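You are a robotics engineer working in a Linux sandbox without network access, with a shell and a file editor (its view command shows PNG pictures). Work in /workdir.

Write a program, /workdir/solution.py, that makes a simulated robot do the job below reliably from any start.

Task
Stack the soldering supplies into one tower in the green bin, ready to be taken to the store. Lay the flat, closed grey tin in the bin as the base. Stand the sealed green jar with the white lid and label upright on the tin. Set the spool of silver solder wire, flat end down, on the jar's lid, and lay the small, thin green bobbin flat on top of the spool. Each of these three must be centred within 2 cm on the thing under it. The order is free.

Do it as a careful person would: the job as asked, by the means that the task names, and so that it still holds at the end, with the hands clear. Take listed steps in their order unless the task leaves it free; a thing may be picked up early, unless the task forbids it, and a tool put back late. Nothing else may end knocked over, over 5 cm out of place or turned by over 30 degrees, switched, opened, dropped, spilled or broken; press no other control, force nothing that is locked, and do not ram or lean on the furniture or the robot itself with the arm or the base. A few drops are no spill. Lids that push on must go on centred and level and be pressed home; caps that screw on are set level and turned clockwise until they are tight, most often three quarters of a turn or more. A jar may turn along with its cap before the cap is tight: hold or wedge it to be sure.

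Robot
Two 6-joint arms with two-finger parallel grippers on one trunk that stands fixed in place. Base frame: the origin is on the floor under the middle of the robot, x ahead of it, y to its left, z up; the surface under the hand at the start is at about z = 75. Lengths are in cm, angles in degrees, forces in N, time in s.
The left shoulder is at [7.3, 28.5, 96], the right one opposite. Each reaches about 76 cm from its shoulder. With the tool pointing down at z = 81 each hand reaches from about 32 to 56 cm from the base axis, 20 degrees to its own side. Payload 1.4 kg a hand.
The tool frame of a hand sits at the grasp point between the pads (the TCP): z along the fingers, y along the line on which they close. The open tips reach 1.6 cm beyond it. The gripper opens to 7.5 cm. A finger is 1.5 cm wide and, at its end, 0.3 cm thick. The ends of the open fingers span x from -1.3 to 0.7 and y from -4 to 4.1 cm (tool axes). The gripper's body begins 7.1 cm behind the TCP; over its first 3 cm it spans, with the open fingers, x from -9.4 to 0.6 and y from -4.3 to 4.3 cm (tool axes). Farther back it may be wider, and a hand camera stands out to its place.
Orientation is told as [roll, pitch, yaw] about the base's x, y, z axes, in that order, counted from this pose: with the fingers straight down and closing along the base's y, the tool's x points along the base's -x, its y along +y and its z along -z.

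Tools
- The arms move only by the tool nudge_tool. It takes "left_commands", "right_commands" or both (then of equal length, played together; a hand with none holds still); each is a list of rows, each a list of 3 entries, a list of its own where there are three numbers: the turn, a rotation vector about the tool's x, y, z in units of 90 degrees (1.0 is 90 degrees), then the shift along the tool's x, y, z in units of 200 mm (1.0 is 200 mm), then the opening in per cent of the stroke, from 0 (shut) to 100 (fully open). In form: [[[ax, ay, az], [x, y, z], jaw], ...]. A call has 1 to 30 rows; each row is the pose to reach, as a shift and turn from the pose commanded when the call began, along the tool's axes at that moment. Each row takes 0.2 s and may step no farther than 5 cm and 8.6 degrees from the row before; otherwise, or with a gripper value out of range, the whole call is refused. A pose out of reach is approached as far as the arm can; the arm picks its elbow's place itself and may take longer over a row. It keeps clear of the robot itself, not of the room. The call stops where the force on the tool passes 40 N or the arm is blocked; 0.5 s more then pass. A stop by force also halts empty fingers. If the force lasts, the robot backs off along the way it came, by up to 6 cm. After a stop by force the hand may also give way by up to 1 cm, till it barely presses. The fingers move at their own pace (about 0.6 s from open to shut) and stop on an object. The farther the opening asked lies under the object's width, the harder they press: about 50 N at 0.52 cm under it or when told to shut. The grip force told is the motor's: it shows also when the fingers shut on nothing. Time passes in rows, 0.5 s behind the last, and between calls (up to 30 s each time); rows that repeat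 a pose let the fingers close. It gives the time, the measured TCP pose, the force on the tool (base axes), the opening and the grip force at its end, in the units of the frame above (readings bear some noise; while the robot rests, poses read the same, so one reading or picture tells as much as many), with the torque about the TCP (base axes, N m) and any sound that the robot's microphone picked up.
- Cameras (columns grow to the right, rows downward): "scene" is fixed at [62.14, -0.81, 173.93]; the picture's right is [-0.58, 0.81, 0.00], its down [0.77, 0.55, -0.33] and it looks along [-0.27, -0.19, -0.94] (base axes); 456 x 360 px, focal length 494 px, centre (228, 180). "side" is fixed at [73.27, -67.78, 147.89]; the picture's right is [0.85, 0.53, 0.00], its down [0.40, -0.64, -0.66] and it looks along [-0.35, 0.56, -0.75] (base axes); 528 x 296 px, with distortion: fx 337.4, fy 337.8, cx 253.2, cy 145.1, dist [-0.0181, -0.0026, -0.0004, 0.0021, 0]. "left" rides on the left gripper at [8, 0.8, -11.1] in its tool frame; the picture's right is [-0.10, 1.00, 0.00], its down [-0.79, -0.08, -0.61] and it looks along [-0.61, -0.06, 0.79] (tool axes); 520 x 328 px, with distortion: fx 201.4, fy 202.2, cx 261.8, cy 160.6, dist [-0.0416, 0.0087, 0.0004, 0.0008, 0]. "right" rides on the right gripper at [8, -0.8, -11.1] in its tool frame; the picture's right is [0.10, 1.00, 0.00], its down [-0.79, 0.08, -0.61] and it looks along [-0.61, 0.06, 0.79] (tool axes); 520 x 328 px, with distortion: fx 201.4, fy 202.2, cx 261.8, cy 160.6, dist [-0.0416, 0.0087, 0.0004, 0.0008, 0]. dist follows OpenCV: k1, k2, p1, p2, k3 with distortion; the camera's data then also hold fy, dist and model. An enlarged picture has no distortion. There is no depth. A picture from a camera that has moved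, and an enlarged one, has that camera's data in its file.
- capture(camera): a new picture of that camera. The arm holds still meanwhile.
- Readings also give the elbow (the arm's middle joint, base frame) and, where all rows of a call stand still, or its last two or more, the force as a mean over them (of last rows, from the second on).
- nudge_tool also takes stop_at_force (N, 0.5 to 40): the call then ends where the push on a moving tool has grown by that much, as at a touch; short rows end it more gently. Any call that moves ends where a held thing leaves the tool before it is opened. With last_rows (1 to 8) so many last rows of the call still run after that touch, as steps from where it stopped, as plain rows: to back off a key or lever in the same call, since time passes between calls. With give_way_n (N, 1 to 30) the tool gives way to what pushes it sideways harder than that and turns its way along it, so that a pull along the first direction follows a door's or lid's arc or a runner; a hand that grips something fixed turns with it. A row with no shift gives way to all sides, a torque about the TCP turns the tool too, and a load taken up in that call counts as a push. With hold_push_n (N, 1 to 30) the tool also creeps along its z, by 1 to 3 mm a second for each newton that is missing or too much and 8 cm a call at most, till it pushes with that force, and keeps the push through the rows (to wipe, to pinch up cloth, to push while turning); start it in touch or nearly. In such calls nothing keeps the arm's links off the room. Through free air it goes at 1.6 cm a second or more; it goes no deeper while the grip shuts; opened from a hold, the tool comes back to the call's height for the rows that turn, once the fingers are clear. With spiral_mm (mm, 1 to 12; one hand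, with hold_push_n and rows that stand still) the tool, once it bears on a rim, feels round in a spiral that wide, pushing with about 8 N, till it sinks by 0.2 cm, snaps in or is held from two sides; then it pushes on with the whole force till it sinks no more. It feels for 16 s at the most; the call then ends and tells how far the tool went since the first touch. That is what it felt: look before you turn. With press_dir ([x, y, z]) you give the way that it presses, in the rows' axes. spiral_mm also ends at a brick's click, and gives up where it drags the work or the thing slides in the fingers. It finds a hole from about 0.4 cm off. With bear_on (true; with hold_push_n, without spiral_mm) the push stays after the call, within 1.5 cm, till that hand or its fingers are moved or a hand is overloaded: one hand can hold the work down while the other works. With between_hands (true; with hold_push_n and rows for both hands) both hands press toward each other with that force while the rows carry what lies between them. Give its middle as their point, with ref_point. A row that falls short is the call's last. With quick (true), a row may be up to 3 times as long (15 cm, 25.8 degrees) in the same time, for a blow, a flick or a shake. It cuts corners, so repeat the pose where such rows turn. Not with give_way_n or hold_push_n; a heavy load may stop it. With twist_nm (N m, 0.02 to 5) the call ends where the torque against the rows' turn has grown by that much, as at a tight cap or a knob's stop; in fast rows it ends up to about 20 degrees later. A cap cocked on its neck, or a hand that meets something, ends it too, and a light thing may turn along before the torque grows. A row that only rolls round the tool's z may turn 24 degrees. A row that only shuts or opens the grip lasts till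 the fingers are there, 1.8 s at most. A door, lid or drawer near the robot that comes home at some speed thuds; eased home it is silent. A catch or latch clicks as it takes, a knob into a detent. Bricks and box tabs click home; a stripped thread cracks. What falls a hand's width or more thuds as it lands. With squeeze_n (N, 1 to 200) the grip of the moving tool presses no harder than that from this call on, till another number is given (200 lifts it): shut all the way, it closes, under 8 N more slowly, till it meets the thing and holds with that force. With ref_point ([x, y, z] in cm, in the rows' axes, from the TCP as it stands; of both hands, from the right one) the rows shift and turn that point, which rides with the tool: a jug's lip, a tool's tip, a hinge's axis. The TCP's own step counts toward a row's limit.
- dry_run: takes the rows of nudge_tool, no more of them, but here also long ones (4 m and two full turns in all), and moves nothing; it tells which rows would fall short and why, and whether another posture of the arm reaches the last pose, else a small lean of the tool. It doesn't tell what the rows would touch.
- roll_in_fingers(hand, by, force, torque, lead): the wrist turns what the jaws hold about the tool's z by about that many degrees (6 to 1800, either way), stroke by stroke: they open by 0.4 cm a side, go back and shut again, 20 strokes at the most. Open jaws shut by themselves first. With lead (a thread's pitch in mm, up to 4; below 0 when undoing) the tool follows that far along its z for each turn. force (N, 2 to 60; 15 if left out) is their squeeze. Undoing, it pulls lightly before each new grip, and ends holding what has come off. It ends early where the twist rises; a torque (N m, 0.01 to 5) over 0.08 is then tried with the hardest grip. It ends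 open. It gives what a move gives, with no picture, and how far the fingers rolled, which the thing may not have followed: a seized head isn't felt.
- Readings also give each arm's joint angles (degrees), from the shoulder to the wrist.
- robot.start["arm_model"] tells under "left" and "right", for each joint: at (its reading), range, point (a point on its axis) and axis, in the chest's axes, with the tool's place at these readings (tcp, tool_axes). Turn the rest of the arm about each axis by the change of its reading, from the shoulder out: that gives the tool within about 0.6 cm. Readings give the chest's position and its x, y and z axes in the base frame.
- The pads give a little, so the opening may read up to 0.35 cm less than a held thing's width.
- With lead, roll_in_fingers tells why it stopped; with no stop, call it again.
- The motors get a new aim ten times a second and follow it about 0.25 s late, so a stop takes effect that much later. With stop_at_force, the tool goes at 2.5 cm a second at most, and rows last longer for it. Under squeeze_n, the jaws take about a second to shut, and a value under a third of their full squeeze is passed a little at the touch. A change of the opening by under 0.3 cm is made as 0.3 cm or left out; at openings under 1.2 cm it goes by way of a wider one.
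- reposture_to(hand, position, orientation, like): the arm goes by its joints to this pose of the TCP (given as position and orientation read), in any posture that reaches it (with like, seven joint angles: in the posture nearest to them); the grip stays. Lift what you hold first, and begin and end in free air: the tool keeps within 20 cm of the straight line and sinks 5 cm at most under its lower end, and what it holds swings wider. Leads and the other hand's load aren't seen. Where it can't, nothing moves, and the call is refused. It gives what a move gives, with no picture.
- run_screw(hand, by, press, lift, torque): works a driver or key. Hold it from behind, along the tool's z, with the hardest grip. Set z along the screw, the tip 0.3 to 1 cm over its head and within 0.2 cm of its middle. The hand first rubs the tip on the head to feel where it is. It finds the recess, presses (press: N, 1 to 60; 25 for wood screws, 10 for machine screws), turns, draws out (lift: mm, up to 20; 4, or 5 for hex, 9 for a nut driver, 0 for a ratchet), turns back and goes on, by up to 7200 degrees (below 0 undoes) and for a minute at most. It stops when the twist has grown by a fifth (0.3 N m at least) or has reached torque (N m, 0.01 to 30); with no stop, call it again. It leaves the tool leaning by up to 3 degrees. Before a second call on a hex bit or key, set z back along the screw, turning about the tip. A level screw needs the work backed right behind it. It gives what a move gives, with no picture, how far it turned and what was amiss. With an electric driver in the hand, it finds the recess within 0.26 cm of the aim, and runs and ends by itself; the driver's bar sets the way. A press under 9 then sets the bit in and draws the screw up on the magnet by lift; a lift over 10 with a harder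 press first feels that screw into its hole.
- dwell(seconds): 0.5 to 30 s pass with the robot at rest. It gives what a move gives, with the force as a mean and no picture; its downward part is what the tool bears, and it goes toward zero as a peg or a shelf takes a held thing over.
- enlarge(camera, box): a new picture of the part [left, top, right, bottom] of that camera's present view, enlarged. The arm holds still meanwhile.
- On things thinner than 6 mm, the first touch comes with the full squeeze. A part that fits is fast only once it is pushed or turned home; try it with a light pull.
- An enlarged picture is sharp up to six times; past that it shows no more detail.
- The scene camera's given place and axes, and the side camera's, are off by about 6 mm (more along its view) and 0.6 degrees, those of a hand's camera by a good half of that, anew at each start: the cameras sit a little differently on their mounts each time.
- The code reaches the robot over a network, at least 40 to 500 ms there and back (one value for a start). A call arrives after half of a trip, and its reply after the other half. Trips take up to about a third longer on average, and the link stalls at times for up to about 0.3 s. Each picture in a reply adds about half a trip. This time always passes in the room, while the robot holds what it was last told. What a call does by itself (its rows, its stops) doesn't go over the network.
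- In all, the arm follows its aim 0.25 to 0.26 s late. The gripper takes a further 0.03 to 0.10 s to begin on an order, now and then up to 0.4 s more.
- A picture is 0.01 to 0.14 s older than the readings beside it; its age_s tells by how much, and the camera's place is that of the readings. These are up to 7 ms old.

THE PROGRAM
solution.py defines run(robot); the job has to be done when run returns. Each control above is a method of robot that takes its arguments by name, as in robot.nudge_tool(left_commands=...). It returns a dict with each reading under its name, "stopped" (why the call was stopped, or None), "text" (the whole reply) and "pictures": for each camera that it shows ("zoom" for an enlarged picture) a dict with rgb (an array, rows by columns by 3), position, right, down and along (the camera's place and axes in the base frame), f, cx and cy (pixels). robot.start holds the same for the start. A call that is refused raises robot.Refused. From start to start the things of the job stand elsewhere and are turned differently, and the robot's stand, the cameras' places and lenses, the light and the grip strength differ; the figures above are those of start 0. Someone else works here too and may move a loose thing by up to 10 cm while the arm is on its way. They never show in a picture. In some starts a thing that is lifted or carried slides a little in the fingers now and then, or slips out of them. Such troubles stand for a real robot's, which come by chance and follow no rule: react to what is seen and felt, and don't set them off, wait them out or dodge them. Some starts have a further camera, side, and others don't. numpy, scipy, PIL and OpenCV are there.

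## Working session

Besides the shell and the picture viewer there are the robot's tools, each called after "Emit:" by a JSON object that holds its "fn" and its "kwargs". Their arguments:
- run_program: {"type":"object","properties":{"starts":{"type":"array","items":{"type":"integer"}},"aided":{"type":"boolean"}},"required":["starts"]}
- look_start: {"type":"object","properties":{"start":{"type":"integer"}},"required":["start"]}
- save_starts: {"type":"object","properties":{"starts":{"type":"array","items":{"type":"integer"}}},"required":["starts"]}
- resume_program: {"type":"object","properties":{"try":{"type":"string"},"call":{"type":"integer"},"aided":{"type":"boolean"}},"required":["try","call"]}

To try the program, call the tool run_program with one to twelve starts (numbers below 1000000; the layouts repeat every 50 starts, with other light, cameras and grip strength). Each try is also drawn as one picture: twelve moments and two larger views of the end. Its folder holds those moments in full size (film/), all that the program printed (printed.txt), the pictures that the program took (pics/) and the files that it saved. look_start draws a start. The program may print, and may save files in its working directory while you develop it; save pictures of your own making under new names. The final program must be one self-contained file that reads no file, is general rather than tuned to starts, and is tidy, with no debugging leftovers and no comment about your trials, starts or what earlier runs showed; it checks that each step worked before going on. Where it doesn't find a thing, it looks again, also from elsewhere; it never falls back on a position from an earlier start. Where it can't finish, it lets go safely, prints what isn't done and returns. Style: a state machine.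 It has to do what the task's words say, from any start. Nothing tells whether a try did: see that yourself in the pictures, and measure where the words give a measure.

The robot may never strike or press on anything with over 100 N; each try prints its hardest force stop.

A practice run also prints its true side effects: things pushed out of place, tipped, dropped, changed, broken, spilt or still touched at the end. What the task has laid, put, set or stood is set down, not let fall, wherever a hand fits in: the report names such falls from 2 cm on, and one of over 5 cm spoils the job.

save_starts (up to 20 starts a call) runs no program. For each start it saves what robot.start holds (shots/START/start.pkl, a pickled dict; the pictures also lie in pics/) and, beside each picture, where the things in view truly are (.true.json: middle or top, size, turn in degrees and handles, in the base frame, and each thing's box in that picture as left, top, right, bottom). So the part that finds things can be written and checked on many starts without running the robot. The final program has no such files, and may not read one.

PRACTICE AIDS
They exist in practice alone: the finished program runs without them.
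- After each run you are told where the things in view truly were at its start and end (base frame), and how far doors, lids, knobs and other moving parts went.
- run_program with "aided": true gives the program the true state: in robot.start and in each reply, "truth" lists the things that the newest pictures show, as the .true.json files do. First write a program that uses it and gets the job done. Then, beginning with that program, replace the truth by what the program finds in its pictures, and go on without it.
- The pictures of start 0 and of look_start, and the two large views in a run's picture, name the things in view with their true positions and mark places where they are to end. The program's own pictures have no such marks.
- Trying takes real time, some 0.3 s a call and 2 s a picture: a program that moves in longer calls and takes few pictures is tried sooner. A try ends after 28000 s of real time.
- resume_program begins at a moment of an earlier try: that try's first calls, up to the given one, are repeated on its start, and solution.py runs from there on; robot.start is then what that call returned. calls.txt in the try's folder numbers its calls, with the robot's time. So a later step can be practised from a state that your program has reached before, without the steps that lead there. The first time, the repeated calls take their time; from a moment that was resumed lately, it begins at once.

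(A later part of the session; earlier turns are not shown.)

```bash
cd /workdir && cat src/g_bench.py src/h_job.py
```

```text
# ---------------------------------------------------------------------------
# Keeping track of the things
# ---------------------------------------------------------------------------

SEARCH_AREA = np.array([[15.0, -55.0], [88.0, 70.0]])
STRAY = 12.0  # how far from its known place a thing is looked for at once
CLOSE_UP = 45.0  # from farther off, the little that shows of a covered thing is easily mistaken


def front_edge_votes(view, xs):
    """How much of a line at each x looks like the bench's front edge, where its warm white meets the floor's grey."""
    points = grid(xs, np.arange(-60, 60), [BENCH_Z]).reshape(len(xs), -1, 3)
    usable, warmth = 1.0, 0.0
    for side in (-1, 1):
        pixels = view.project(points + [0.6 * side, 0, 0])
        usable = usable * view.sample(view.clear * view.features["pale"], pixels)
        warmth = warmth + side * np.log(view.sample(view.rgb, pixels) + 0.05) @ [1, 0, -1]
    return np.convolve(((usable > 0.9) * ramp(warmth, 0.02, 0.07)).sum(1), np.ones(3) / 3, "same")


class Bench(Layout):
    """The layout as far as the pictures have shown it."""

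    edge_xs = np.arange(12.0, 36, 0.25)

    def __init__(self, hands):
        super().__init__(hands, Furniture(PLATFORM_FRONT), {})
        self.edge_votes = np.zeros(len(self.edge_xs))

    def find_furniture(self, views):
        """Places the bench by its front edge in the fixed cameras' pictures, and marks in them what the shelf hides."""
        self.edge_votes += sum(front_edge_votes(view, self.edge_xs) for view in views)
        if self.edge_votes.max() > np.median(self.edge_votes) + 8:
            self.furniture = Furniture(self.edge_xs[self.edge_votes.argmax()])
            shelf = self.furniture.front + np.array([SHELF_SETBACK, BENCH_DEPTH])
            for view, y in itertools.product(views, range(-80, 80, 10)):
                view.blank(grid(shelf, [y, y + 10], SHELF_HEIGHTS), 1)

    def rest_height(self, shape, place):
        """The height at which a thing seen at about this place must be standing."""
        heights = [BENCH_Z + (BIN.floor if shape in TOWER and self.in_bin(place) else 0.0)]
        heights += [self.things[s].place[2] + s.height for s in self.under(place + UP) if s is not shape]
        return max(heights) if shape in TOWER else BENCH_Z

    def search(self, view, shape, doubt, others):
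        """The most convincing sight of a shape round its known place, on the bench or on the tower; or None."""
        known = self.things.get(shape) or self.things.get(shape.twin)
        area = known.place[:2] + [[-STRAY], [STRAY]] if known else SEARCH_AREA
        found = view.toppled_candidates(shape, *area, others) if shape in TOPPLED else view.candidates(shape, BENCH_Z, *area, 3)
        for below in self.without(shape, BIN, TRAY, *TOPPLED).things.values():
            if shape in TOWER and self.in_bin(below.place):
                found += view.candidates(shape, below.place[2] + below.shape.height, *below.place[:2] + [[-3], [3]], 1)
        best, least = None, 0.33
        for score, pose in found:
            body = view.fit(shape, pose, doubt, others, 1.6 * shape.search[0])
            merit = body.match * view.colour_match(body, others) * np.sqrt(score) * ramp(body.shown, 0.1, 0.6)
            taken = any(other.shape in LOOSE and shape in LOOSE and other.match > 0.6
                        and body.place[2] < other.place[2] + other.shape.height - 0.7
                        and other.covers(view.eye, body.middle[None])[0] for other in others)
            if body.match > 0.62 and merit > least and not taken and (shape not in LOOSE or body.closeness > 0.45):
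                best, least = body, merit
        return best

    def sight(self, view, camera_doubt, pivot, seek, extra):
        """The things as this picture shows them: each looked for where it is known to be, then round about.

        A thing that is not known to stand is also looked for on its side.
        """
        shift, turn = camera_doubt
        seen, others = {}, [*self.things.values(), *extra]
        for shape, known in self.things.items():
            off = np.hypot(shift, np.radians(turn) * np.linalg.norm(known.place - pivot))
            aside = np.hypot(off, known.doubt)
            doubt = (aside, aside, off, turn, turn, turn + 30 * known.doubt / shape.radius)
            seen[shape] = view.fit(shape, known.pose, doubt, others, min(1.3 * aside, 1.5))
            if shape in TOPPLED:
                turned = Body(shape, seen[shape].pose @ upright([0, 0, 0], 180))
                seen[shape].match *= view.colour_match(turned, others) <= 1.6 * view.colour_match(seen[shape], others) + 0.1
        for shape in [BIN, TRAY, *TOWER, *(s for s in TOPPLED if s.twin not in self.things)]:
            forms, body = {shape, shape.twin}, seen.get(shape) or seen.get(shape.twin)
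            if body and self.over(shape):
                body.match *= body.match > 0.8 and np.linalg.norm(body.place - view.eye) < CLOSE_UP
                continue
            if (body and body.match > 0.72) or not (forms & set(seek) or (body and body.shown > 0.4)):
                continue
            others = [b if b.match > 0.6 else self.things[s] for s, b in seen.items() if s not in forms] + list(extra)
            found = self.search(view, shape, (0.5, 0.5, max(shift, 0.3 * turn), turn, turn, 8), others)
            if found and (not body or found.match > body.match + 0.08):
                seen.pop(shape.twin, None)
                seen[shape] = found
        return seen

    def observe(self, view, camera_doubt, pivot, seek=(), riding=()):
        """Brings the known places up to date from a picture; `riding` are bodies that move with the camera.

        Returns how each thing looked, and the twist about the pivot by which the camera's pose was off.
        """
        shift, turn = camera_doubt
        total = np.zeros(6)
        twist = view.rough_turn(self.things.values(), pivot, 2.2 * turn) if turn > 1.5 else total
        for _ in range(3):
            total = total + twist
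            for rider in [view, *riding]:
                rider.pose = nudged(twist, pivot) @ rider.pose
            seen = self.sight(view, (shift, min(turn, 1.5)), pivot, seek, riding)
            bodies = sorted((b for b in seen.values() if b.confirmed), key=lambda b: (b.shape is not BIN, b.place[2]))
            twist, changes, doubts = self.reconcile(bodies, camera_doubt, pivot, total)
            if (abs(twist / TWIST_UNITS) < [0.7, 0.7, 0.7, 1.2, 1.2, 1.2]).all():
                break
        for body, change, doubt in zip(bodies, changes, doubts):
            shape, pose = body.shape, twisted(body.pose, change)
            yaw = wrap(yaw_of(pose), shape.period or 360)
            pose = upright([*pose[:2, 3], self.rest_height(shape, pose[:3, 3])], yaw)
            if shape is BIN and BIN in self.things:
                self.things = self.after(BIN, pose).things
            self.things.pop(shape.twin, None)
            self.things[shape] = Body(shape, pose, doubt)
        return seen, total + twist

    def reconcile(self, bodies, camera_doubt, pivot, camera_moved):
        """Shares out the differences between seen and known poses among the camera and the things.

        All things stand upright at known heights; one that seems far from its place is taken to have moved.
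        """
        count = len(bodies)
        expected, spread = np.zeros((count + 1, 6)), np.zeros((count + 1, 6))
        expected[0], spread[0] = -camera_moved, np.repeat(camera_doubt, 3) * TWIST_UNITS
        links = np.zeros((count, 6, count + 1, 6))
        for i, body in enumerate(bodies, 1):
            shape, place = body.shape, body.place
            known = self.things.get(shape) or Body(shape, body.pose, 10.0)
            expected[i] = [*(known.place - place)[:2], self.rest_height(shape, place) - place[2],
                           *np.cross(body.pose[:3, 2], UP)[:2], np.radians(shape.turn_to(body.pose, known.pose))]
            spread[i] = [known.doubt, known.doubt, 0.05, 0.005, 0.005, known.doubt / shape.radius]
            links[i - 1, :, i], links[i - 1, :, 0] = np.eye(6), -np.eye(6)
            links[i - 1, :3, 0, 3:] = np.cross(np.eye(3), place - pivot)
        links = links.reshape(count, 6, -1) if count else []
        variance, belief = spread ** 2, np.ones(count)
        for _ in range(5):
            weight, pull = np.diag(1 / variance.ravel()), (expected / variance).ravel()
            for body, link, share in zip(bodies, links, belief):
                weight += share * link.T @ body.weight @ link
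                pull += share * link.T @ body.pull
            covariance = np.linalg.inv(weight)
            solution = (covariance @ pull).reshape(-1, 6)
            misses = [link @ solution.ravel() for link in links]
            belief = [1 / (1 + miss @ body.weight @ miss / 8) for body, miss in zip(bodies, misses)]
            variance[1:] = spread[1:] ** 2 + (solution - expected)[1:] ** 2 * [0.5, 0.5, 0, 0, 0, 0.5]
        doubts = np.sqrt(np.diag(covariance).reshape(-1, 6)[1:, :2].mean(1))
        return solution[0], solution[1:], np.clip(doubts + 0.05, 0.15, 1.2)


# ---------------------------------------------------------------------------
# The job, as a state machine
# ---------------------------------------------------------------------------

OFF_CENTRE, OFF_CENTRE_LADEN = 1.5, 1.8  # a thing farther off the middle of the one under it is set down again
FIXED_CAMERA_DOUBT = (0.7, 0.6)
SWEEP = [(45, 25), (62, 20), (32, 12), (50, -5), (42, 42), (60, 40)]  # places to look at, y toward a hand's own side
MOST_ATTEMPTS, WINDING_UP = 50, 10  # moves and mishaps allowed for the job, and then for leaving it in order


class State(enum.Enum):
    SURVEY = enum.auto()
    CHOOSE = enum.auto()
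    APPROACH = enum.auto()
    GRASP = enum.auto()
    CARRY = enum.auto()
    SET_DOWN = enum.auto()
    RAKE = enum.auto()
    SLIDE = enum.auto()
    CHECK = enum.auto()
    INSPECT = enum.auto()
    RECOVER = enum.auto()
    FINISH = enum.auto()


def confirmed(seen):
    return [shape for shape, body in seen.items() if body.confirmed]


class Job:
    """Each state is the method of its name, which returns the next state."""

    def __init__(self, robot):
        self.robot = robot
        self.hands = [Hand(robot, "left"), Hand(robot, "right")]
        self.bench = Bench(self.hands)
        self.fixed_cameras = [name for name in ("scene", "side") if name in robot.start["pictures"]]
        self.tints = {}
        self.move, self.level = None, 0
        self.bin_way = np.zeros(3)  # how far the robot has slid the bin
        self.attempts, self.mishaps_of_move = 0, 0

    def run(self):
        state = State.SURVEY
        while state is not State.FINISH and self.attempts < MOST_ATTEMPTS + WINDING_UP:
            try:
                state = getattr(self, state.name.lower())()
            except (Trouble, self.robot.Refused) as trouble:
                print(f"{state.name}: {trouble}")
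                self.attempts += 1
                self.mishaps_of_move += 1
                state = State.RECOVER
        self.finish()

    # -- what is known --------------------------------------------------------

    @property
    def things(self):
        return self.bench.things

    def missing(self):
        return [shape for shape in [BIN, *TOWER] if shape not in self.things and shape.twin not in self.things]

    def height(self):
        """How many things stand properly in the tower."""
        for level, shape in enumerate(TOWER):
            if shape not in self.things or not self.bench.in_bin(self.things[shape].place):
                return level
            place = self.things[shape].place
            off = np.hypot(*(place - self.things[TOWER[level - 1]].place)[:2]) if level else 0.0
            if abs(place[2] - tower_z(level)) > 0.2 or off > (OFF_CENTRE_LADEN if self.bench.over(shape) else OFF_CENTRE):
                return level
        return len(TOWER)

    def strayed(self, move, way, turn):
        """Whether a move's thing is no longer where the move was planned for."""
        pose = self.things[move.shape].pose
        turned = not move.shape.round and abs(move.shape.turn_to(pose, move.origin)) > turn
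        return turned or gap_between(pose, move.origin)[0] > way or self.height() != self.level

    # -- looking --------------------------------------------------------------

    def blank_arms(self, view, hands):
        corners = unit(grid([-1, 0, 1], [-1, 0, 1], [-1, 0, 1]))
        for hand in hands:
            for centre, radius in zip(*hand.spheres()):
                if radius > 0.6 and local(view.pose, centre)[2] > radius:
                    view.blank(centre + radius * corners, 1)

    def look_from_above(self):
        """Looks with the fixed cameras, which only overrule a hand's camera where a thing has clearly moved."""
        exact = {shape: body for shape, body in self.things.items() if body.doubt < 0.4}
        views = [View(self.robot.capture(camera=camera)["pictures"][camera]) for camera in self.fixed_cameras]
        for view in views:
            self.blank_arms(view, self.hands)
        self.bench.find_furniture(views)
        found = []
        for view in views:
            found += confirmed(self.bench.observe(view, FIXED_CAMERA_DOUBT, view.eye, [BIN, TRAY, *TOWER])[0])
        for shape, body in exact.items():
            if shape in self.things and gap_between(body.pose, self.things[shape].pose)[0] < 2.0:
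                self.things[shape] = body
        return found

    def look(self, hand, seek=()):
        """Takes a picture with a hand's camera, and learns from it where the hand, its load and the things are."""
        view = hand.view(self.tints.get(hand))
        self.tints[hand] = view.tint
        held = [hand.examine_load(view)] if hand.load else []
        for body in held:
            body.pose = hand.pose @ hand.grip
        view.pose = hand.pose @ view.pose
        self.blank_arms(view, [other for other in self.hands if other is not hand])
        seen, twist = self.bench.observe(view, hand.doubt, hand.pose[:3, 3], seek, held)
        if confirmed(seen):
            hand.correct(twist)
        return seen

    def look_over(self, hand, place):
        """Looks from high up at the bench round a place."""
        bearing, distance = hand.bearing(place), np.hypot(*(place - hand.base)[:2])
        over = hand.base + np.clip(distance - 5, 27, 47) * heading(bearing) - 8 * UP
        self.use(hand)
        self.go(hand, self.bench.vantage(hand, spots_at(over, bearing, 8 + 20 * ramp(distance, 45, 70)), 4))
        return self.look(hand, [BIN, TRAY, *TOWER])

    def look_for(self, hand, shape):
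        """Makes sure of a thing from where the hand is, else from above; what is not to be seen is forgotten."""
        place = self.things[shape].place
        if shape not in confirmed(self.look(hand, [shape])) and shape not in confirmed(self.look_over(hand, place)):
            self.things.pop(shape, None)
            raise Trouble(f"the {shape.name} is not where it was expected")

    # -- moving ---------------------------------------------------------------

    def go(self, hand, spot):
        route = self.bench.route(hand, spot)
        if route is None:
            hand.bad_spots.append(spot)
            raise Trouble(f"no clear way for the {hand.name} hand")
        hand.follow(route, 2.0 if hand.load else 3.0)

    def park(self, hand):
        if not hand.parked:
            self.go(hand, spots_at([26, 50 * hand.side, 95], 35 * hand.side, 5))
            hand.parked = True

    def use(self, hand):
        for other in self.hands:
            if other is not hand:
                self.park(other)

    def lower(self, hand, spot, heights):
        """Comes down over a spot in stages, each of which makes up for what the last fell short."""
        for height in heights:
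            hand.go_on(displaced(spot, height * UP), 0.9)
            if hand.pose[2, 3] > spot[2] + height + 2.0:
                hand.bad_spots.append(spot)
                raise Trouble(f"something holds the {hand.name} hand up")

    def let_go(self, hand, shape):
        """Opens and rises; fingertips that reach down to what bears the thing open only a little."""
        hand.load = None
        hand.set_jaws(opening_for(shape) if shape.tip else shape.width + 0.8)
        hand.shift((lift_over(shape, BENCH_Z) + 0.5) * UP)

    # -- states ---------------------------------------------------------------

    def survey(self):
        """Finds the bin and the things, and each hand's errors against them."""
        for hand in sorted(self.hands, key=lambda hand: -hand.side * hand.pose[1, 3]):
            self.park(hand)
        self.look_from_above()
        for hand in self.hands:
            if hand.checked_at is None:
                places = [body.place for shape, body in self.things.items() if shape is not TRAY]
                self.look_over(hand, np.mean(places or [[50, 0, BENCH_Z]], axis=0))
        for hand, (x, y) in itertools.product(self.hands[::-1], SWEEP):
            if self.missing() or hand.checked_at is None or hand.mount is None:
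                self.look_over(hand, np.array([x, y * hand.side, BENCH_Z]))
        return State.CHOOSE

    def choose(self):
        """Plans the next move."""
        if BIN in self.missing():
            return State.FINISH
        self.attempts += 1
        self.move, self.level, self.mishaps_of_move = None, self.height(), 0
        if self.attempts < MOST_ATTEMPTS and self.level < len(TOWER):
            self.move = cheapest(self.bench.righting(shape) for shape in TOPPLED if shape in self.things)
            if not self.move and TOWER[self.level] in self.things:
                home = self.things[BIN].place - self.bin_way
                self.move = self.bench.prepare_site(self.level, home) or self.bench.next_move(self.level)
        if not self.move and np.linalg.norm(self.bin_way) > BIN_PLAY:
            self.move = cheapest(self.bench.slide(short * unit(self.bin_way) - self.bin_way) for short in (0, 1, 2.2))
        if not self.move:
            return State.INSPECT
        print(f"{self.move.hand.name} hand, {self.move.shape.name}: {self.move.purpose.value}")
        return State.APPROACH

    def approach(self):
        """Brings the hand over the thing and checks that it is still there."""
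        move, hand = self.move, self.move.hand
        self.use(hand)
        hand.jaw = opening_for(move.shape)
        self.go(hand, self.bench.vantage(hand, move.take, lift_over(move.shape, move.origin[2, 3]) + 3))
        self.look_for(hand, move.shape)
        if self.strayed(move, 0.8, 6):
            return State.CHOOSE
        return {Purpose.RAKE: State.RAKE, Purpose.SLIDE: State.SLIDE}.get(move.purpose, State.GRASP)

    def reach(self, lift):
        """Comes down to the move's first spot with one more look on the way; False if the thing has moved."""
        move, hand = self.move, self.move.hand

        def spot():
            pose = self.things[move.shape].pose
            if move.shape.round:
                pose = upright(pose[:3, 3], yaw_of(move.origin))
            return spot_of(pose @ inverse(move.origin) @ tool_pose(move.take))

        self.go(hand, displaced(spot(), (lift + 1.0) * UP))
        self.lower(hand, spot(), [lift - 0.3])
        body = self.look(hand, [move.shape]).get(move.shape)
        if not body or not (body.confirmed or body.shown < 0.25 or move.purpose is Purpose.RAKE):
            hand.bad_spots.append(move.take)
            raise Trouble(f"the {move.shape.name} is not under the hand")
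        if self.strayed(move, 1.4, 10):
            return False
        self.lower(hand, spot(), [lift - 0.7, 0.6, 0.0])
        return True

    def grasp(self):
        """Takes the thing and lifts it."""
        move, hand, shape = self.move, self.move.hand, self.move.shape
        lift = lift_over(shape, move.origin[2, 3])
        if not self.reach(lift):
            return State.CHOOSE
        hand.set_jaws(0.0)
        if not any(-0.8 < hand.opening - width < 0.4 for width in shape.widths):
            hand.bad_spots.append(spot_of(hand.pose))
            raise Trouble(f"the jaws shut to {hand.opening:.1f} cm, which is not the {shape.name}'s width")
        pose = self.things.pop(shape).pose
        yaw = yaw_of(pose) + (0 if shape.round else wrap(spot_of(hand.pose)[3] - yaw_of(pose), 90))
        hand.load, hand.grip = shape, inverse(hand.pose) @ upright(pose[:3, 3], yaw)
        hand.grip[1, 3] = 0.0
        if move.purpose is Purpose.RIGHT:
            hand.load, hand.grip, move.shape = shape.twin, hand.grip @ shape.lie, shape.twin
        hand.shift((max(lift if self.bench.in_bin(pose[:3, 3]) else 0, 2.5) + 0.5) * UP)
        return State.CARRY

    def leaving_spot(self):
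        """Where to leave the load, by the latest news of the tower."""
        move = self.move
        if move.purpose is Purpose.STACK:
            targets = self.bench.targets(TOWER.index(move.shape))[0]
            move.target = min(targets, key=lambda pose: np.dot(gap_between(pose, move.target), [1, 0.1]), default=move.target)
        spot = self.bench.leaving_spot(move)
        if spot is None:
            raise Trouble(f"no room to set the {move.shape.name} down")
        return spot

    def carry(self):
        """Brings the load over its target."""
        move, hand = self.move, self.move.hand
        self.go(hand, self.bench.vantage(hand, self.leaving_spot(), 4.5 + move.shape.tip))
        self.look(hand)
        return State.SET_DOWN

    def set_down(self):
        """Lowers the load till it is borne, and lets go."""
        move, hand, shape = self.move, self.move.hand, self.move.shape
        lift = lift_over(TIN, move.target[2, 3])
        self.go(hand, displaced(self.leaving_spot(), (lift + 0.5) * UP))
        self.lower(hand, self.leaving_spot(), [lift - 1.0])
        self.look(hand)
        spot = self.leaving_spot()
        self.lower(hand, spot, [lift - 1.4, 1.5, 0.3] if lift > 3 else [0.9, 0.3])
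        above = hand.bear_down(spot)
        if abs(above) > 0.9:
            if abs(above) < 1.8:  # unless the next picture tells otherwise, it has slid in the fingers
                hand.grip = shifted(hand.grip, -above * hand.pose[2, :3])
            raise Trouble(f"the {shape.name} came to rest {above:+.1f} cm from the height expected")
        pose = hand.pose @ hand.grip
        self.things[shape] = Body(shape, upright([*pose[:2, 3], move.target[2, 3]], yaw_of(pose)), 0.4)
        self.let_go(hand, shape)
        return State.CHECK

    def rake(self):
        """Pushes the tin with the shut fingers."""
        move, hand = self.move, self.move.hand
        hand.set_jaws(0.0)
        if not self.reach(lift_over(TIN, BENCH_Z)):
            return State.CHOOSE
        way = (move.leave - move.take)[:3]
        hand.go_on(displaced(spot_of(hand.pose), way + 0.6 * unit(way)), 0.6)
        self.things[TIN] = Body(TIN, move.target, 1.5)
        hand.shift(4 * UP)
        return State.CHECK

    def slide(self):
        """Slides the bin, with whatever is in it, by its wall."""
        move, hand = self.move, self.move.hand
        if not self.reach(lift_over(BIN, BENCH_Z)):
            return State.CHOOSE
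        hand.set_jaws(0.0)
        if not 0.15 < hand.opening < BIN.width + 0.5:
            raise Trouble("the jaws did not shut on the bin's wall")
        start, way = spot_of(hand.pose), (move.leave - move.take)[:3]
        try:
            for shift in (1.5 * unit(way), 0.7 * way, way):
                hand.go_on(displaced(start, shift), 0.4)
        finally:
            done = (hand.pose[:3, 3] - start[:3]) * [1, 1, 0]
            self.bin_way += done
            self.bench.things = self.bench.after(BIN, shifted(self.things[BIN].pose, done)).things
            self.things[BIN].doubt = 0.8
        self.let_go(hand, BIN)
        return State.CHECK

    def check(self):
        """Backs off and sees where the thing has come to lie."""
        move, hand = self.move, self.move.hand
        hand.jaw = STROKE
        spot = spots_at(move.leave[:3], move.leave[3], np.clip(move.leave[4], 0, 30), 0.7 * move.leave[5])
        self.go(hand, self.bench.vantage(hand, spot, lift_over(move.shape, move.target[2, 3]) + 4))
        self.look_for(hand, move.shape)
        return State.CHOOSE

    def inspect(self):
        """With both hands clear, looks whether the tower is still as it was left."""
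        for hand in self.hands:
            self.park(hand)
        top, found = TOWER[self.level - 1], self.look_from_above()
        if self.level and (top not in found or self.height() < self.level):
            place = self.things[top].place
            hand = min(self.hands, key=lambda hand: np.linalg.norm(place - hand.base))
            self.go(hand, self.bench.vantage(hand, spots_at(place, hand.bearing(place), 20), top.height + 7))
            self.look_for(hand, top)
        return State.FINISH if self.height() == self.level else State.CHOOSE

    def recover(self):
        """Gets the hands clear after a mishap; a load that is still held goes on, or else onto the bench."""
        readings = self.robot.dwell(seconds=1.5)
        for hand in (hand for hand in self.hands if not hand.parked):
            hand.take_readings(readings)
            if not hand.holding:
                hand.load = None
                hand.set_jaws(min(hand.opening + 2, STROKE))
            hand.follow(self.bench.way_out(hand), 1.0)
            if not hand.load:
                hand.set_jaws(STROKE)
            self.look(hand, [] if hand.load else TOWER)
            if hand.load:
                if self.mishaps_of_move > 1 or self.attempts >= MOST_ATTEMPTS:
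                    self.move = self.bench.put_away(self.move) or self.move
                return State.CARRY
        return State.SURVEY

    def finish(self):
        """Leaves the hands empty and clear, and tells what is not done."""
        for hand in self.hands:
            if hand.holding:
                with contextlib.suppress(Trouble, self.robot.Refused):
                    hand.play([shifted(hand.aim, (BENCH_Z - hand.aim[2, 3]) * UP)], 0.4, stop_at_force=8)
            with contextlib.suppress(Trouble, self.robot.Refused):
                if hand.load:
                    self.let_go(hand, hand.load)
                self.park(hand)
        for shape in self.missing():
            print(f"Not found: the {shape.name}.")
        for shape in TOWER[self.height():]:
            print(f"Not done: the {shape.name} is not in its place in the tower.")
        if np.linalg.norm(self.bin_way) > BIN_PLAY:
            print("Not done: the bin is not back in its place.")
        if self.height() == len(TOWER):
            print("The tower stands in the bin.")


def run(robot):
    Job(robot).run()
```

```bash
cd /workdir && cat src/d_arm.py src/f_hand.py src/x_debug.py src/x_exp6.py; cat sm.sh
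```

```text
# ---------------------------------------------------------------------------
# The arms: kinematics and outer shape
# ---------------------------------------------------------------------------

STROKE = 7.5
SHOULDER_OFFSET, UPPER_ARM, FOREARM, FOREARM_BEND = 2.0, 26.4, 25.22, 13.76
WRIST_LINK, WRIST_IN_TOOL = 7.4, np.array([-4.4, 0.0, -16.63])
LONGEST_STRETCH = 50.7
FINGER_TIP = np.array([[0.65, 1.6], [-0.45, 1.55]])  # its two corners: tool x, z

# Spheres that stand for a finger: tool x, distance outside its pad, tool z, radius.
FINGER_SPHERES = np.array([
    [0.45, 0.15, 1.4, 0.2], [-0.35, 0.15, 1.35, 0.2], [0.35, 0.2, 0.6, 0.3], [-1.0, 0.2, 0.6, 0.3],
    [0.3, 0.3, -0.3, 0.4], [-1.8, 0.3, -0.3, 0.4], [0.2, 0.4, -1.3, 0.5], [-1.2, 0.4, -1.3, 0.5],
    [-2.6, 0.4, -1.3, 0.5], [0.0, 0.6, -2.4, 0.75], [-1.7, 0.6, -2.4, 0.7], [-3.3, 0.6, -2.4, 0.7],
    [-0.2, 0.9, -3.7, 1.05], [-2.4, 0.9, -3.7, 1.0], [-4.6, 0.9, -3.7, 1.0], [-0.4, 1.2, -5.4, 1.4],
    [-3.0, 1.2, -5.4, 1.3], [-5.5, 1.2, -5.4, 1.3], [-7.9, 1.2, -5.6, 1.3]])
# Spheres for the gripper's body and the camera on its stalk (left hand): tool x, y, z, radius.
PALM_SPHERES = np.vstack([
    grid([-8.2, -5.7, -3.1, -0.6], [-3.1, 0, 3.1], [-8.4], [1.7]), grid([-2.4, -0.4], [-2, 0, 2], [-6.5], [1.0]),
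    grid([-4.4], [0], [-12, -15, -18], [3.2]), grid([0.5, 2, 3.5, 5, 6.5], [0.6], [-12.2], [0.9]),
    [[-8.0, 0, -11, 2.0], [8.7, 0.85, -12.0, 1.8]]])
# Spheres for the wrist's motors: outward, sideways, along the link from the wrist's middle, radius.
WRIST_SPHERES = np.vstack([grid([5.7, 8.6], [-1.3, 1.3], [-1.4, 1.4], [2.1]),
                           [[3.0, 0, -4.5, 2.6], [0, 0, -7.4, 4.2]]])
# Corners that enclose a finger (y counted from its pad) and the gripper's body.
FINGER_HULL = np.array([[0.65, 0, 1.6], [-0.6, 0, 1.6], [0.65, 0.3, 1.6], [0.62, 2.4, -5.2], [0.62, 2.4, -6.4],
                        [0.62, 0, -6.4], [-6.0, 0, -4.5], [-7.6, 0, -6.4], [-2.4, 0, -0.2]])
PALM_HULL = grid([-9.4, 0.6], [-6.2, 6.2], [-10, -6.8])


def tip_depth(lean):
    """How far the fingertips reach below the TCP."""
    lean = np.radians(np.asarray(lean))[..., None]
    return (FINGER_TIP[:, 0] * np.sin(lean) + FINGER_TIP[:, 1] * np.cos(lean)).max(-1)


class Posture:
    """The joints of an arm for a stack of tool poses."""

    def __init__(self, base, poses):
        self.poses = poses
        x, z = poses[:, :3, 0], poses[:, :3, 2]
        self.wrist = carry(poses, WRIST_IN_TOOL[None])[:, 0]
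        out = unit((self.wrist - base) * [1, 1, 0])
        self.hinge = np.cross(UP, out)
        self.link = unit(z - dot(z, self.hinge)[:, None] * self.hinge)
        self.knuckle = np.cross(self.link, self.hinge)
        self.cuff = self.wrist - WRIST_LINK * self.link
        self.base, self.shoulder = base, base + SHOULDER_OFFSET * out
        span = self.cuff - self.shoulder
        self.stretch = np.linalg.norm(span, axis=1)

        def corner(a, b, opposite):
            return np.degrees(np.arccos(np.clip((a * a + b * b - opposite ** 2) / (2 * a * b), -1, 1)))

        def pitch(v):
            return np.degrees(np.arctan2(dot(v, out), v[:, 2]))

        lift = pitch(span) - corner(UPPER_ARM, self.stretch, FOREARM)
        bend = 180 - corner(UPPER_ARM, FOREARM, self.stretch) + FOREARM_BEND
        nod = wrap(pitch(self.link) - lift - bend)
        swing = np.degrees(np.arcsin(np.clip(dot(z, self.hinge), -1, 1)))
        self.roll = np.degrees(np.arctan2(dot(np.cross(x, -self.knuckle), z), dot(x, -self.knuckle)))
        lift_rad = np.radians(lift)[:, None]
        self.elbow = self.shoulder + UPPER_ARM * (np.sin(lift_rad) * out + np.cos(lift_rad) * UP)
        self.spare_angle = np.min([lift + 40, 118 - lift, 170 - bend, 88 - abs(nod), 80 - abs(swing),
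                                   118 - abs(self.roll)], axis=0)

    @property
    def spare(self):
        """How far inside its reach the arm is (about cm; below zero it cannot get there)."""
        return np.minimum(LONGEST_STRETCH - self.stretch, (self.spare_angle - 3) / 4)

    def spheres(self, side, opening):
        """Centres (poses x spheres x 3) and radii; the fingers' spheres come first."""
        finger = FINGER_SPHERES + [0, opening / 2, 0, 0]
        hand = np.vstack([finger, finger * [1, -1, 1, 1], PALM_SPHERES * [1, side, 1, 1]])
        wrist = carry(frame(self.knuckle, self.hinge, self.link, self.wrist), WRIST_SPHERES[:, :3])
        part = np.linspace(0, 0.8, 5)[:, None]
        links = [a[:, None] + part * (b - a)[:, None] for a, b in ((self.elbow, self.cuff), (self.elbow, self.shoulder))]
        centres = np.concatenate([carry(self.poses, hand[:, :3]), wrist, links[0], links[1][:, 1:4]], axis=1)
        return centres, np.r_[hand[:, 3], WRIST_SPHERES[:, 3], 7.0, 7.0, 6.2, 5.4, 4.6, 4.5, 4.5, 4.5]

    def jacobian(self):
        """Shift and turn of the first tool pose for a turn of each joint."""
        tcp = self.poses[0, :3, 3]
        axes = np.array([UP, self.hinge[0], self.hinge[0], self.hinge[0], self.knuckle[0], self.poses[0, :3, 2]])
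        points = np.array([self.base, self.shoulder[0], self.elbow[0], self.cuff[0], self.wrist[0], self.wrist[0]])
        return np.hstack([np.cross(axes, tcp - points), axes]).T


# ---------------------------------------------------------------------------
# Driving a hand
# ---------------------------------------------------------------------------

TOOL_AT_ZERO = np.diag([-1.0, 1.0, -1.0])
MOST_ROWS, MOST_TURN = 30, 6.5
SQUEEZE = 40.0
JOINT_STIFFNESS = np.array([8000, 8000, 8000, 1000, 1000, 1000])  # N cm per radian
JOINT_FRICTION = np.radians([0.2, 0.75, 0.55, 0.4, 0.35, 0.3])  # how far each joint trails for it
BIAS_SPREAD = np.diag(np.r_[np.radians([0.6, 0.6, 1.0, 2.0, 2.0, 2.0]), 0.8, 0.8, 0.8] ** 2)


class Trouble(Exception):
    """A step did not go as it should have."""


class Hand:
    """One arm. `read` is the tool's pose by the motors, `aim` the commanded one, `pose` where it truly is."""

    def __init__(self, robot, name):
        self.robot, self.name = robot, name
        self.side = 1 if name == "left" else -1
        chest = np.array(robot.start["chest position"])
        self.stand = chest + np.array(robot.start["arm_model"][name]["point"][0]) * [1, 1, 0]
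        self.bias = np.zeros(9)  # errors of the six joints' readings, and a shift of the whole arm
        self.bias_spread = BIAS_SPREAD
        self.mount = None  # the camera's pose on the tool
        self.checked_at = None  # the pose read when a picture last confirmed the bias
        self.load, self.grip = None, None  # what it holds, and that thing's pose in the tool's frame
        self.parked = False
        self.adrift = False  # whether the robot may count its rows from another command than `aim`
        self.bad_spots = []  # where it has met with trouble
        self.take_readings(robot.start)
        self.aim, self.jaw = self.read, STROKE

    def take_readings(self, reply):
        self.read = np.eye(4)
        turn = Rotation.from_euler("xyz", reply[f"{self.name}_orientation"], degrees=True)
        self.read[:3] = np.column_stack([turn.as_matrix() @ TOOL_AT_ZERO, reply[f"{self.name}_position"]])
        self.opening = reply[f"{self.name}_width"]

    @property
    def holding(self):
        return self.load is not None and any(-1.5 < self.opening - width < 0.8 for width in self.load.widths)

    def bearing(self, places):
        way = places - self.base
        return np.degrees(np.arctan2(way[..., 1], way[..., 0]))

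    def spheres(self):
        centres, radii = Posture(self.base, self.pose[None]).spheres(self.side, self.opening)
        return centres[0], radii

    # -- where it truly is ----------------------------------------------------

    def jacobian(self, read):
        return Posture(self.stand, read[None]).jacobian()

    def effect_of_bias(self, read):
        return np.hstack([self.jacobian(read), np.eye(6, 3)])

    @property
    def base(self):
        return self.stand + self.bias[6:]

    @property
    def pose(self):
        return twisted(self.read, self.effect_of_bias(self.read) @ self.bias)

    def reading_for(self, pose):
        read = pose
        for _ in range(3):
            read = twisted(pose, -self.effect_of_bias(read) @ self.bias)
        return read

    @property
    def doubt(self):
        """How far off `pose` may be, in cm and in degrees."""
        if self.checked_at is None:
            return 0.6, 4.0
        way, turn = gap_between(self.checked_at, self.read)
        return min(0.15 + 0.01 * way + 0.006 * turn, 0.6), min(0.4 + 0.02 * way + 0.02 * turn, 2.0)

    def correct(self, twist):
        """Explains an error seen in the pose by the likeliest change of the bias."""
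        effect = self.effect_of_bias(self.read)
        gain = self.bias_spread @ effect.T @ np.linalg.inv(effect @ self.bias_spread @ effect.T)
        self.bias += gain @ twist
        self.bias_spread = (np.eye(9) - gain @ effect) @ self.bias_spread + 0.1 * BIAS_SPREAD
        self.checked_at = self.read

    # -- moving ---------------------------------------------------------------

    def play(self, aims, pace, **options):
        """Commands the poses one after the other, with as many rows between them as the pace asks for."""
        path = [self.aim]
        for aim in aims:
            start, (way, turn) = path[-1], gap_between(path[-1], aim)
            count = int(max(way / (1.3 * pace), turn / (1.25 * MOST_TURN))) + 1
            path += [twisted(start, (k + 1) / count * twist_between(start, aim)) for k in range(count)]
        for first in range(1, len(path), MOST_ROWS):
            some = path[first:first + MOST_ROWS]
            steps = inverse(self.aim) @ np.array(some)
            turns = Rotation.from_matrix(steps[:, :3, :3]).as_rotvec(degrees=True)
            rows = [[(turn / 90).tolist(), (step[:3, 3] / 20).tolist(), 100 * self.jaw / STROKE]
                    for turn, step in zip(turns, steps)]
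            reply = self.robot.nudge_tool(**{f"{self.name}_commands": rows}, **options)
            self.take_readings(reply)
            self.aim = self.read if reply["stopped"] else some[-1]
            self.adrift |= "out of reach" in reply["text"]
            if reply["stopped"]:
                self.bad_spots.append(spot_of(self.pose))
                raise Trouble(f"the {self.name} arm {reply['stopped']}")
            if self.load and not self.holding:
                raise Trouble(f"the {self.load.name} has left the fingers")

    def sag(self, jacobian):
        """How far the load's weight holds each joint back."""
        return jacobian[2] * (self.load.weight if self.load else 0.0) / JOINT_STIFFNESS

    def leads(self, reads):
        """How far the command must be ahead at each of these readings, for the load and the joints' friction."""
        jacobian = self.jacobian(self.read)
        drag = np.linalg.pinv(jacobian) @ twist_between(self.read, self.aim) - self.sag(jacobian)
        for before, read in zip([self.read, *reads], reads):
            jacobian = self.jacobian(read)
            drag = drag + 2 * np.linalg.pinv(jacobian) @ twist_between(before, read)
            drag = np.clip(drag, -JOINT_FRICTION, JOINT_FRICTION)
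            yield jacobian @ (self.sag(jacobian) + drag)

    def readings_along(self, spots, pace):
        corners = np.vstack([spot_of(self.pose), spots])
        legs = np.diff(corners, axis=0)
        rows = np.maximum(np.linalg.norm(legs[:, :3], axis=1) / pace, np.linalg.norm(legs[:, 3:], axis=1) / MOST_TURN)
        marks = np.r_[0, np.cumsum(np.ceil(rows + 1e-6))]
        times = np.unique(np.r_[0.3, np.arange(1, marks[-1] + 1), marks[-1] - 0.3])
        path = tool_pose(np.column_stack([np.interp(times, marks, column) for column in corners.T]))
        return [self.reading_for(pose) for pose in path]

    def follow(self, spots, pace):
        """Goes through the spots in free air, at so many cm a row."""
        self.parked = False
        reads = self.readings_along(spots, pace)
        self.play([twisted(read, lead) for read, lead in zip(reads, self.leads(reads))], pace)
        way, turn = gap_between(reads[-1], self.read)
        if self.adrift or way > 1.6 or turn > 4:
            self.fall_short_of(reads[-1])

    def go_on(self, spot, pace):
        """Goes on the same way as last, with the lead that the command has proved to need."""
        lead, reads = twist_between(self.read, self.aim), self.readings_along(spot, pace)
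        self.play([twisted(read, lead) for read in reads], pace)
        if self.adrift:
            self.fall_short_of(reads[-1])

    def fall_short_of(self, read):
        """The robot's command stays behind by as much as the arm could not follow."""
        self.aim, self.adrift = twisted(self.aim, twist_between(read, self.read)), False

    def shift(self, shift, pace=1.0):
        self.follow(displaced(spot_of(self.pose), shift), pace)

    def bear_down(self, spot):
        """Hands the load's weight over to what is under it; tells how far above the spot the hand comes to rest."""
        jacobian = self.jacobian(self.read)
        aim = twisted(shifted(self.aim, spot[:3] - self.pose[:3, 3]), -jacobian @ self.sag(jacobian))
        for depth in (0.5, 0.9, 1.3, 1.8):
            self.play([shifted(aim, -depth * UP)], 0.35)
            above = self.pose[2, 3] - spot[2]
            if above + depth + 0.2 * self.load.weight > 0.45:
                break
        self.play([shifted(aim, (above + 0.4) * UP)], 0.6)  # fingertips that press would drag the support as they open
        return above

    def set_jaws(self, opening):
        self.jaw = opening
        self.play([self.aim], 1.0, squeeze_n=SQUEEZE)

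    # -- its camera -----------------------------------------------------------

    def view(self, tint):
        """A new picture, placed in the tool's frame."""
        view = View(self.robot.capture(camera=self.name)["pictures"][self.name], tint)
        view.pose = inverse(self.read) @ view.pose if self.mount is None else self.mount
        if self.mount is None:
            fingers = view.fit(FINGERS, np.eye(4), (0.6, 0.6, 0.6, 0.35, 0.35, 0.35))
            if fingers.match > 0.7:
                view.pose = self.mount = inverse(fingers.pose) @ view.pose
        for side in (-1, 1):
            view.blank((FINGER_HULL + [0, self.opening / 2, 0]) * [1, side, 1], 2)
        view.blank(PALM_HULL, 4)
        return view

    def examine_load(self, view):
        """Finds in such a picture how the load now sits in the fingers."""
        pads = np.array([0, 0, 0.8])
        down = -self.pose[2, :3] * [1, 0, 1]
        best = view.fit(self.load, self.grip, (0.15, 0.1, 0.15, 1.5, 1.5, 1.5), slack=0.2, hinge=pads)
        match, closeness = max(best.match + 0.1, 0.7), best.closeness + 0.05
        for sunk, tilt in grid([0, 0.6, 1.2], [0, -12, 12]) if match < 0.98 else []:
            start = nudged(np.r_[sunk * down, 0, np.radians(tilt), 0], pads) @ self.grip
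            body = view.fit(self.load, start, (0.5, 0.1, 0.5, 1.5, 8, 1.5), slack=0.4, hinge=pads)
            if body.confirmed and body.match > match and body.closeness > closeness:
                best, closeness = body, body.closeness
        if best.confirmed:
            self.grip = best.pose
        return best


import pickle, time, traceback
np.set_printoptions(precision=2, suppress=True, linewidth=200)
_NAMES={TIN:'desiccant tin',JAR:'cold paste jar',SPOOL:'solder spool',BOBBIN:'solder wick bobbin',BIN:'green pass bin',JAR.twin:'cold paste jar',SPOOL.twin:'solder spool'}
_N=lambda s:s.name[8:11].upper() if s in TOPPLED else s.name[:3]
class _Rob:
    def __init__(s,r): s.r=r;s.start=r.start;s.Refused=r.Refused;s.n=0;s.log=[('start',{},r.start)];s.last=r.start;s.t=0
    def __getattr__(s,k):
        def f(**kw):
            s.n+=1;out=getattr(s.r,k)(**kw);s.log.append((k,kw,out));s.last=out;s.t=out.get('t',s.t)
            if k=='nudge_tool' and (out['stopped'] or any(w in out['text'] for w in ('short','reach','command'))): print('   TEXT',out['text'].split('right_elbow')[-1][25:500].replace('\n',' / '))
            return out
        return f
def _wrap(cls,name,post):
    f=getattr(cls,name)
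    def g(self,*a,**k):
        out=f(self,*a,**k);post(self,out,*a,**k);return out
    setattr(cls,name,g)
_OBS=[]
def _obs(self,out,view,doubt,pivot,seek=(),extra=()):
    seen,tw=out;T={t['name']:t for t in _R.last.get('truth') or []};o=[]
    for s,b in seen.items():
        if b.shown>0.05:
            t=T.get(_NAMES.get(s));e=''
            if t and s in self.things: e=' e%+.1f,%+.1f'%tuple(self.things[s].place[:2]-t.get('centre',t.get('top'))[:2])
            o.append('%s%s m%.2f s%.1f%s'%(_N(s),'' if b.confirmed else '?',b.match,b.shown,e))
    for b in extra:
        t=T.get(_NAMES.get(b.shape));p=b.pose
        o.append('HELD m%.2f tilt%.0f'%(b.match,tilt_of(p))+(' e%+.1f,%+.1f,%+.1f'%tuple(Body(b.shape,p).middle-t['centre']-[0,0,.15*(b.shape is JAR)])+' tt%s'%t.get('tilt') if t else ''))
    print('  #%d look'%_R.n,tw[:3].round(1),np.degrees(tw[3:]).round(1),' | '.join(o))
    _OBS.append((_R.n,view.pose.copy(),np.packbits(view.clear>.5),[(b.shape.name,b.pose,b.confirmed) for b in [*seen.values(),*extra]]))
_wrap(Bench,'observe',_obs)
def _fol(self,out,spots,pace,**k):
    g=np.atleast_2d(spots);e=twist_between(tool_pose(g[-1]),self.pose);l=twist_between(self.read,self.aim)
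    print('  #%d %s to(%d)'%(_R.n,self.name[0],len(g)),g[-1].round(1),'err',e[:3].round(1),'%.1f'%np.degrees(np.linalg.norm(e[3:])),'lead',l[:3].round(1),np.degrees(l[3:]).round(1))
_wrap(Hand,'follow',_fol);_wrap(Hand,'go_on',_fol)
_wrap(Hand,'bear_down',lambda s,o,p:print('  #%d down'%_R.n,(s.pose[:3,3]-p[:3]).round(2),(spot_of(s.pose)-p)[3:].round(1)))
_wrap(Hand,'set_jaws',lambda s,o,w:print('  #%d jaws %.1f -> %.2f F%s z%.2f'%(_R.n,w,s.opening,_R.last[s.name+'_finger_force'],s.pose[2,3])))
def _st(name):
    def p(self,out):
        x=''
        if name=='survey': x=' front %.1f '%self.bench.furniture.front+' '.join('%s%s'%(_N(s),b.place.round(1)) for s,b in self.things.items())+' mounts '+str([None if h.mount is None else h.mount[:3,3].round(2).tolist() for h in self.hands])
        if name=='choose' and self.move: x=' cost %.1f take %s leave %s'%(self.move.cost,self.move.take.round(0),self.move.leave.round(0))
        if name in('check','inspect'): x=' '.join(' %s%s'%(_N(s),b.place.round(1)) for s,b in self.things.items() if s in TOWER and (b.place[2]>75.1 or s is getattr(self.move,'shape',0)))
        if x or out in (State.CHOOSE,): print('[%s -> %s] t=%.0f cpu=%.0f%s'%(name,out.name,_R.t,time.process_time(),x))
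    _wrap(Job,name,p)
for _s in State:
    if _s is not State.FINISH: _st(_s.name.lower())
def run(robot):
    global _R
    _R=_Rob(robot)
    try:
        with open('debug.txt','w',buffering=1) as f,contextlib.redirect_stdout(f): Job(_R).run()
    finally:
        print(''.join(l for l in open('debug.txt') if l[:3].isupper() and l[0]!='[' or l.startswith(('Not','The'))),end='')
        pickle.dump((_R.log,_OBS),open('log.pkl','wb'))
def _lay(j,shape,rng):
    """practice only: lays a round thing on its side at a random place and yaw"""
    B=j.bench;T=shape.twin
    def do(m,lay):
        j.move,j.level=m,j.height();h=m.hand
        if j.approach() is State.CHOOSE: return False
        m.purpose=Purpose.RELAY
        if j.grasp() is State.CHOOSE: return False
        if lay:
            g=h.grip;own=spot_of(inverse(g));g=g@upright([0,0,0],own[3]+(0 if own[4]>0 else 180))
            h.load,h.grip,m.shape=T,g@inverse(T.lie),T
        j.carry();j.set_down();h.jaw=STROKE;h.shift(5*UP);return True
    for _ in range(3):
        ms=[]
        for h in j.hands:
            poses,cost=B.spare_poses(shape,h,[-135,-90,90,135,180])
            ms.append(B.transfer(Purpose.RIGHT,shape,poses,cost+rng.uniform(0,3,len(cost))))
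        m=cheapest(ms)
        if m and m.cost<25:
            print('LAY',m.cost,m.take,m.leave)
            if do(m,True): break
        else:
            print('RELAY first');ms=[]
            for h in j.hands:
                poses,cost=B.spare_poses(shape,h,[0]);on=B.grips(h,shape,poses,righting=True)[0].min(1)
                ms.append(B.transfer(Purpose.RELAY,shape,poses,cost+on))
            do(cheapest(ms),False)
    ms=[]
    for h in j.hands:
        poses,cost=B.spare_poses(T,h,[rng.uniform(-180,180)])
        ms.append(B.transfer(Purpose.RELAY,T,poses,0.1*cost+rng.uniform(0,6,len(cost))))
    m=cheapest(ms)
    if m: print('TURN',m.cost,m.take,m.leave);do(m,False)
def run(robot):
    global _R
    _R=_Rob(robot);j=Job(_R);rng=np.random.default_rng(int(abs(robot.start['left_position'][0])*100))
    try:
      with open('debug.txt','w',buffering=1) as f,contextlib.redirect_stdout(f):
        j.survey()
        for s in (JAR,SPOOL):
            try: _lay(j,s,rng)
            except Exception: traceback.print_exc(file=f)
        print('LAID',_R.n,[(s.name,b.place,yaw_of(b.pose)) for s,b in j.things.items() if s in TOPPLED])
        for s in TOPPLED: j.things.pop(s,None)
        j.recover();j.run()
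    finally: pickle.dump((_R.log,_OBS),open('log.pkl','wb'))
#!/bin/sh
# summary of runs: sm.sh 011 [start]
for d in runs/$1_start${2:-*}; do echo "== $d"; grep -vE "^  #|^\[(check|inspect)" $d/debug.txt | sed -E 's/ +/ /g; s/\. / /g; s/\.\]/]/g; s/\[choose -> APPROACH\] //; s/ cpu=[0-9]+//; s/ hand,//; s/set it on the tower/STACK/; s/put it down at a better place/RELAY/; s/push it to where it can be gripped/RAKE/; s/slide it along the bench/SLIDE/' | awk '/(STACK|RELAY|RAKE|SLIDE)$/{printf "%s ",$0;next}{print}' | cut -c1-${W:-210}; done
```

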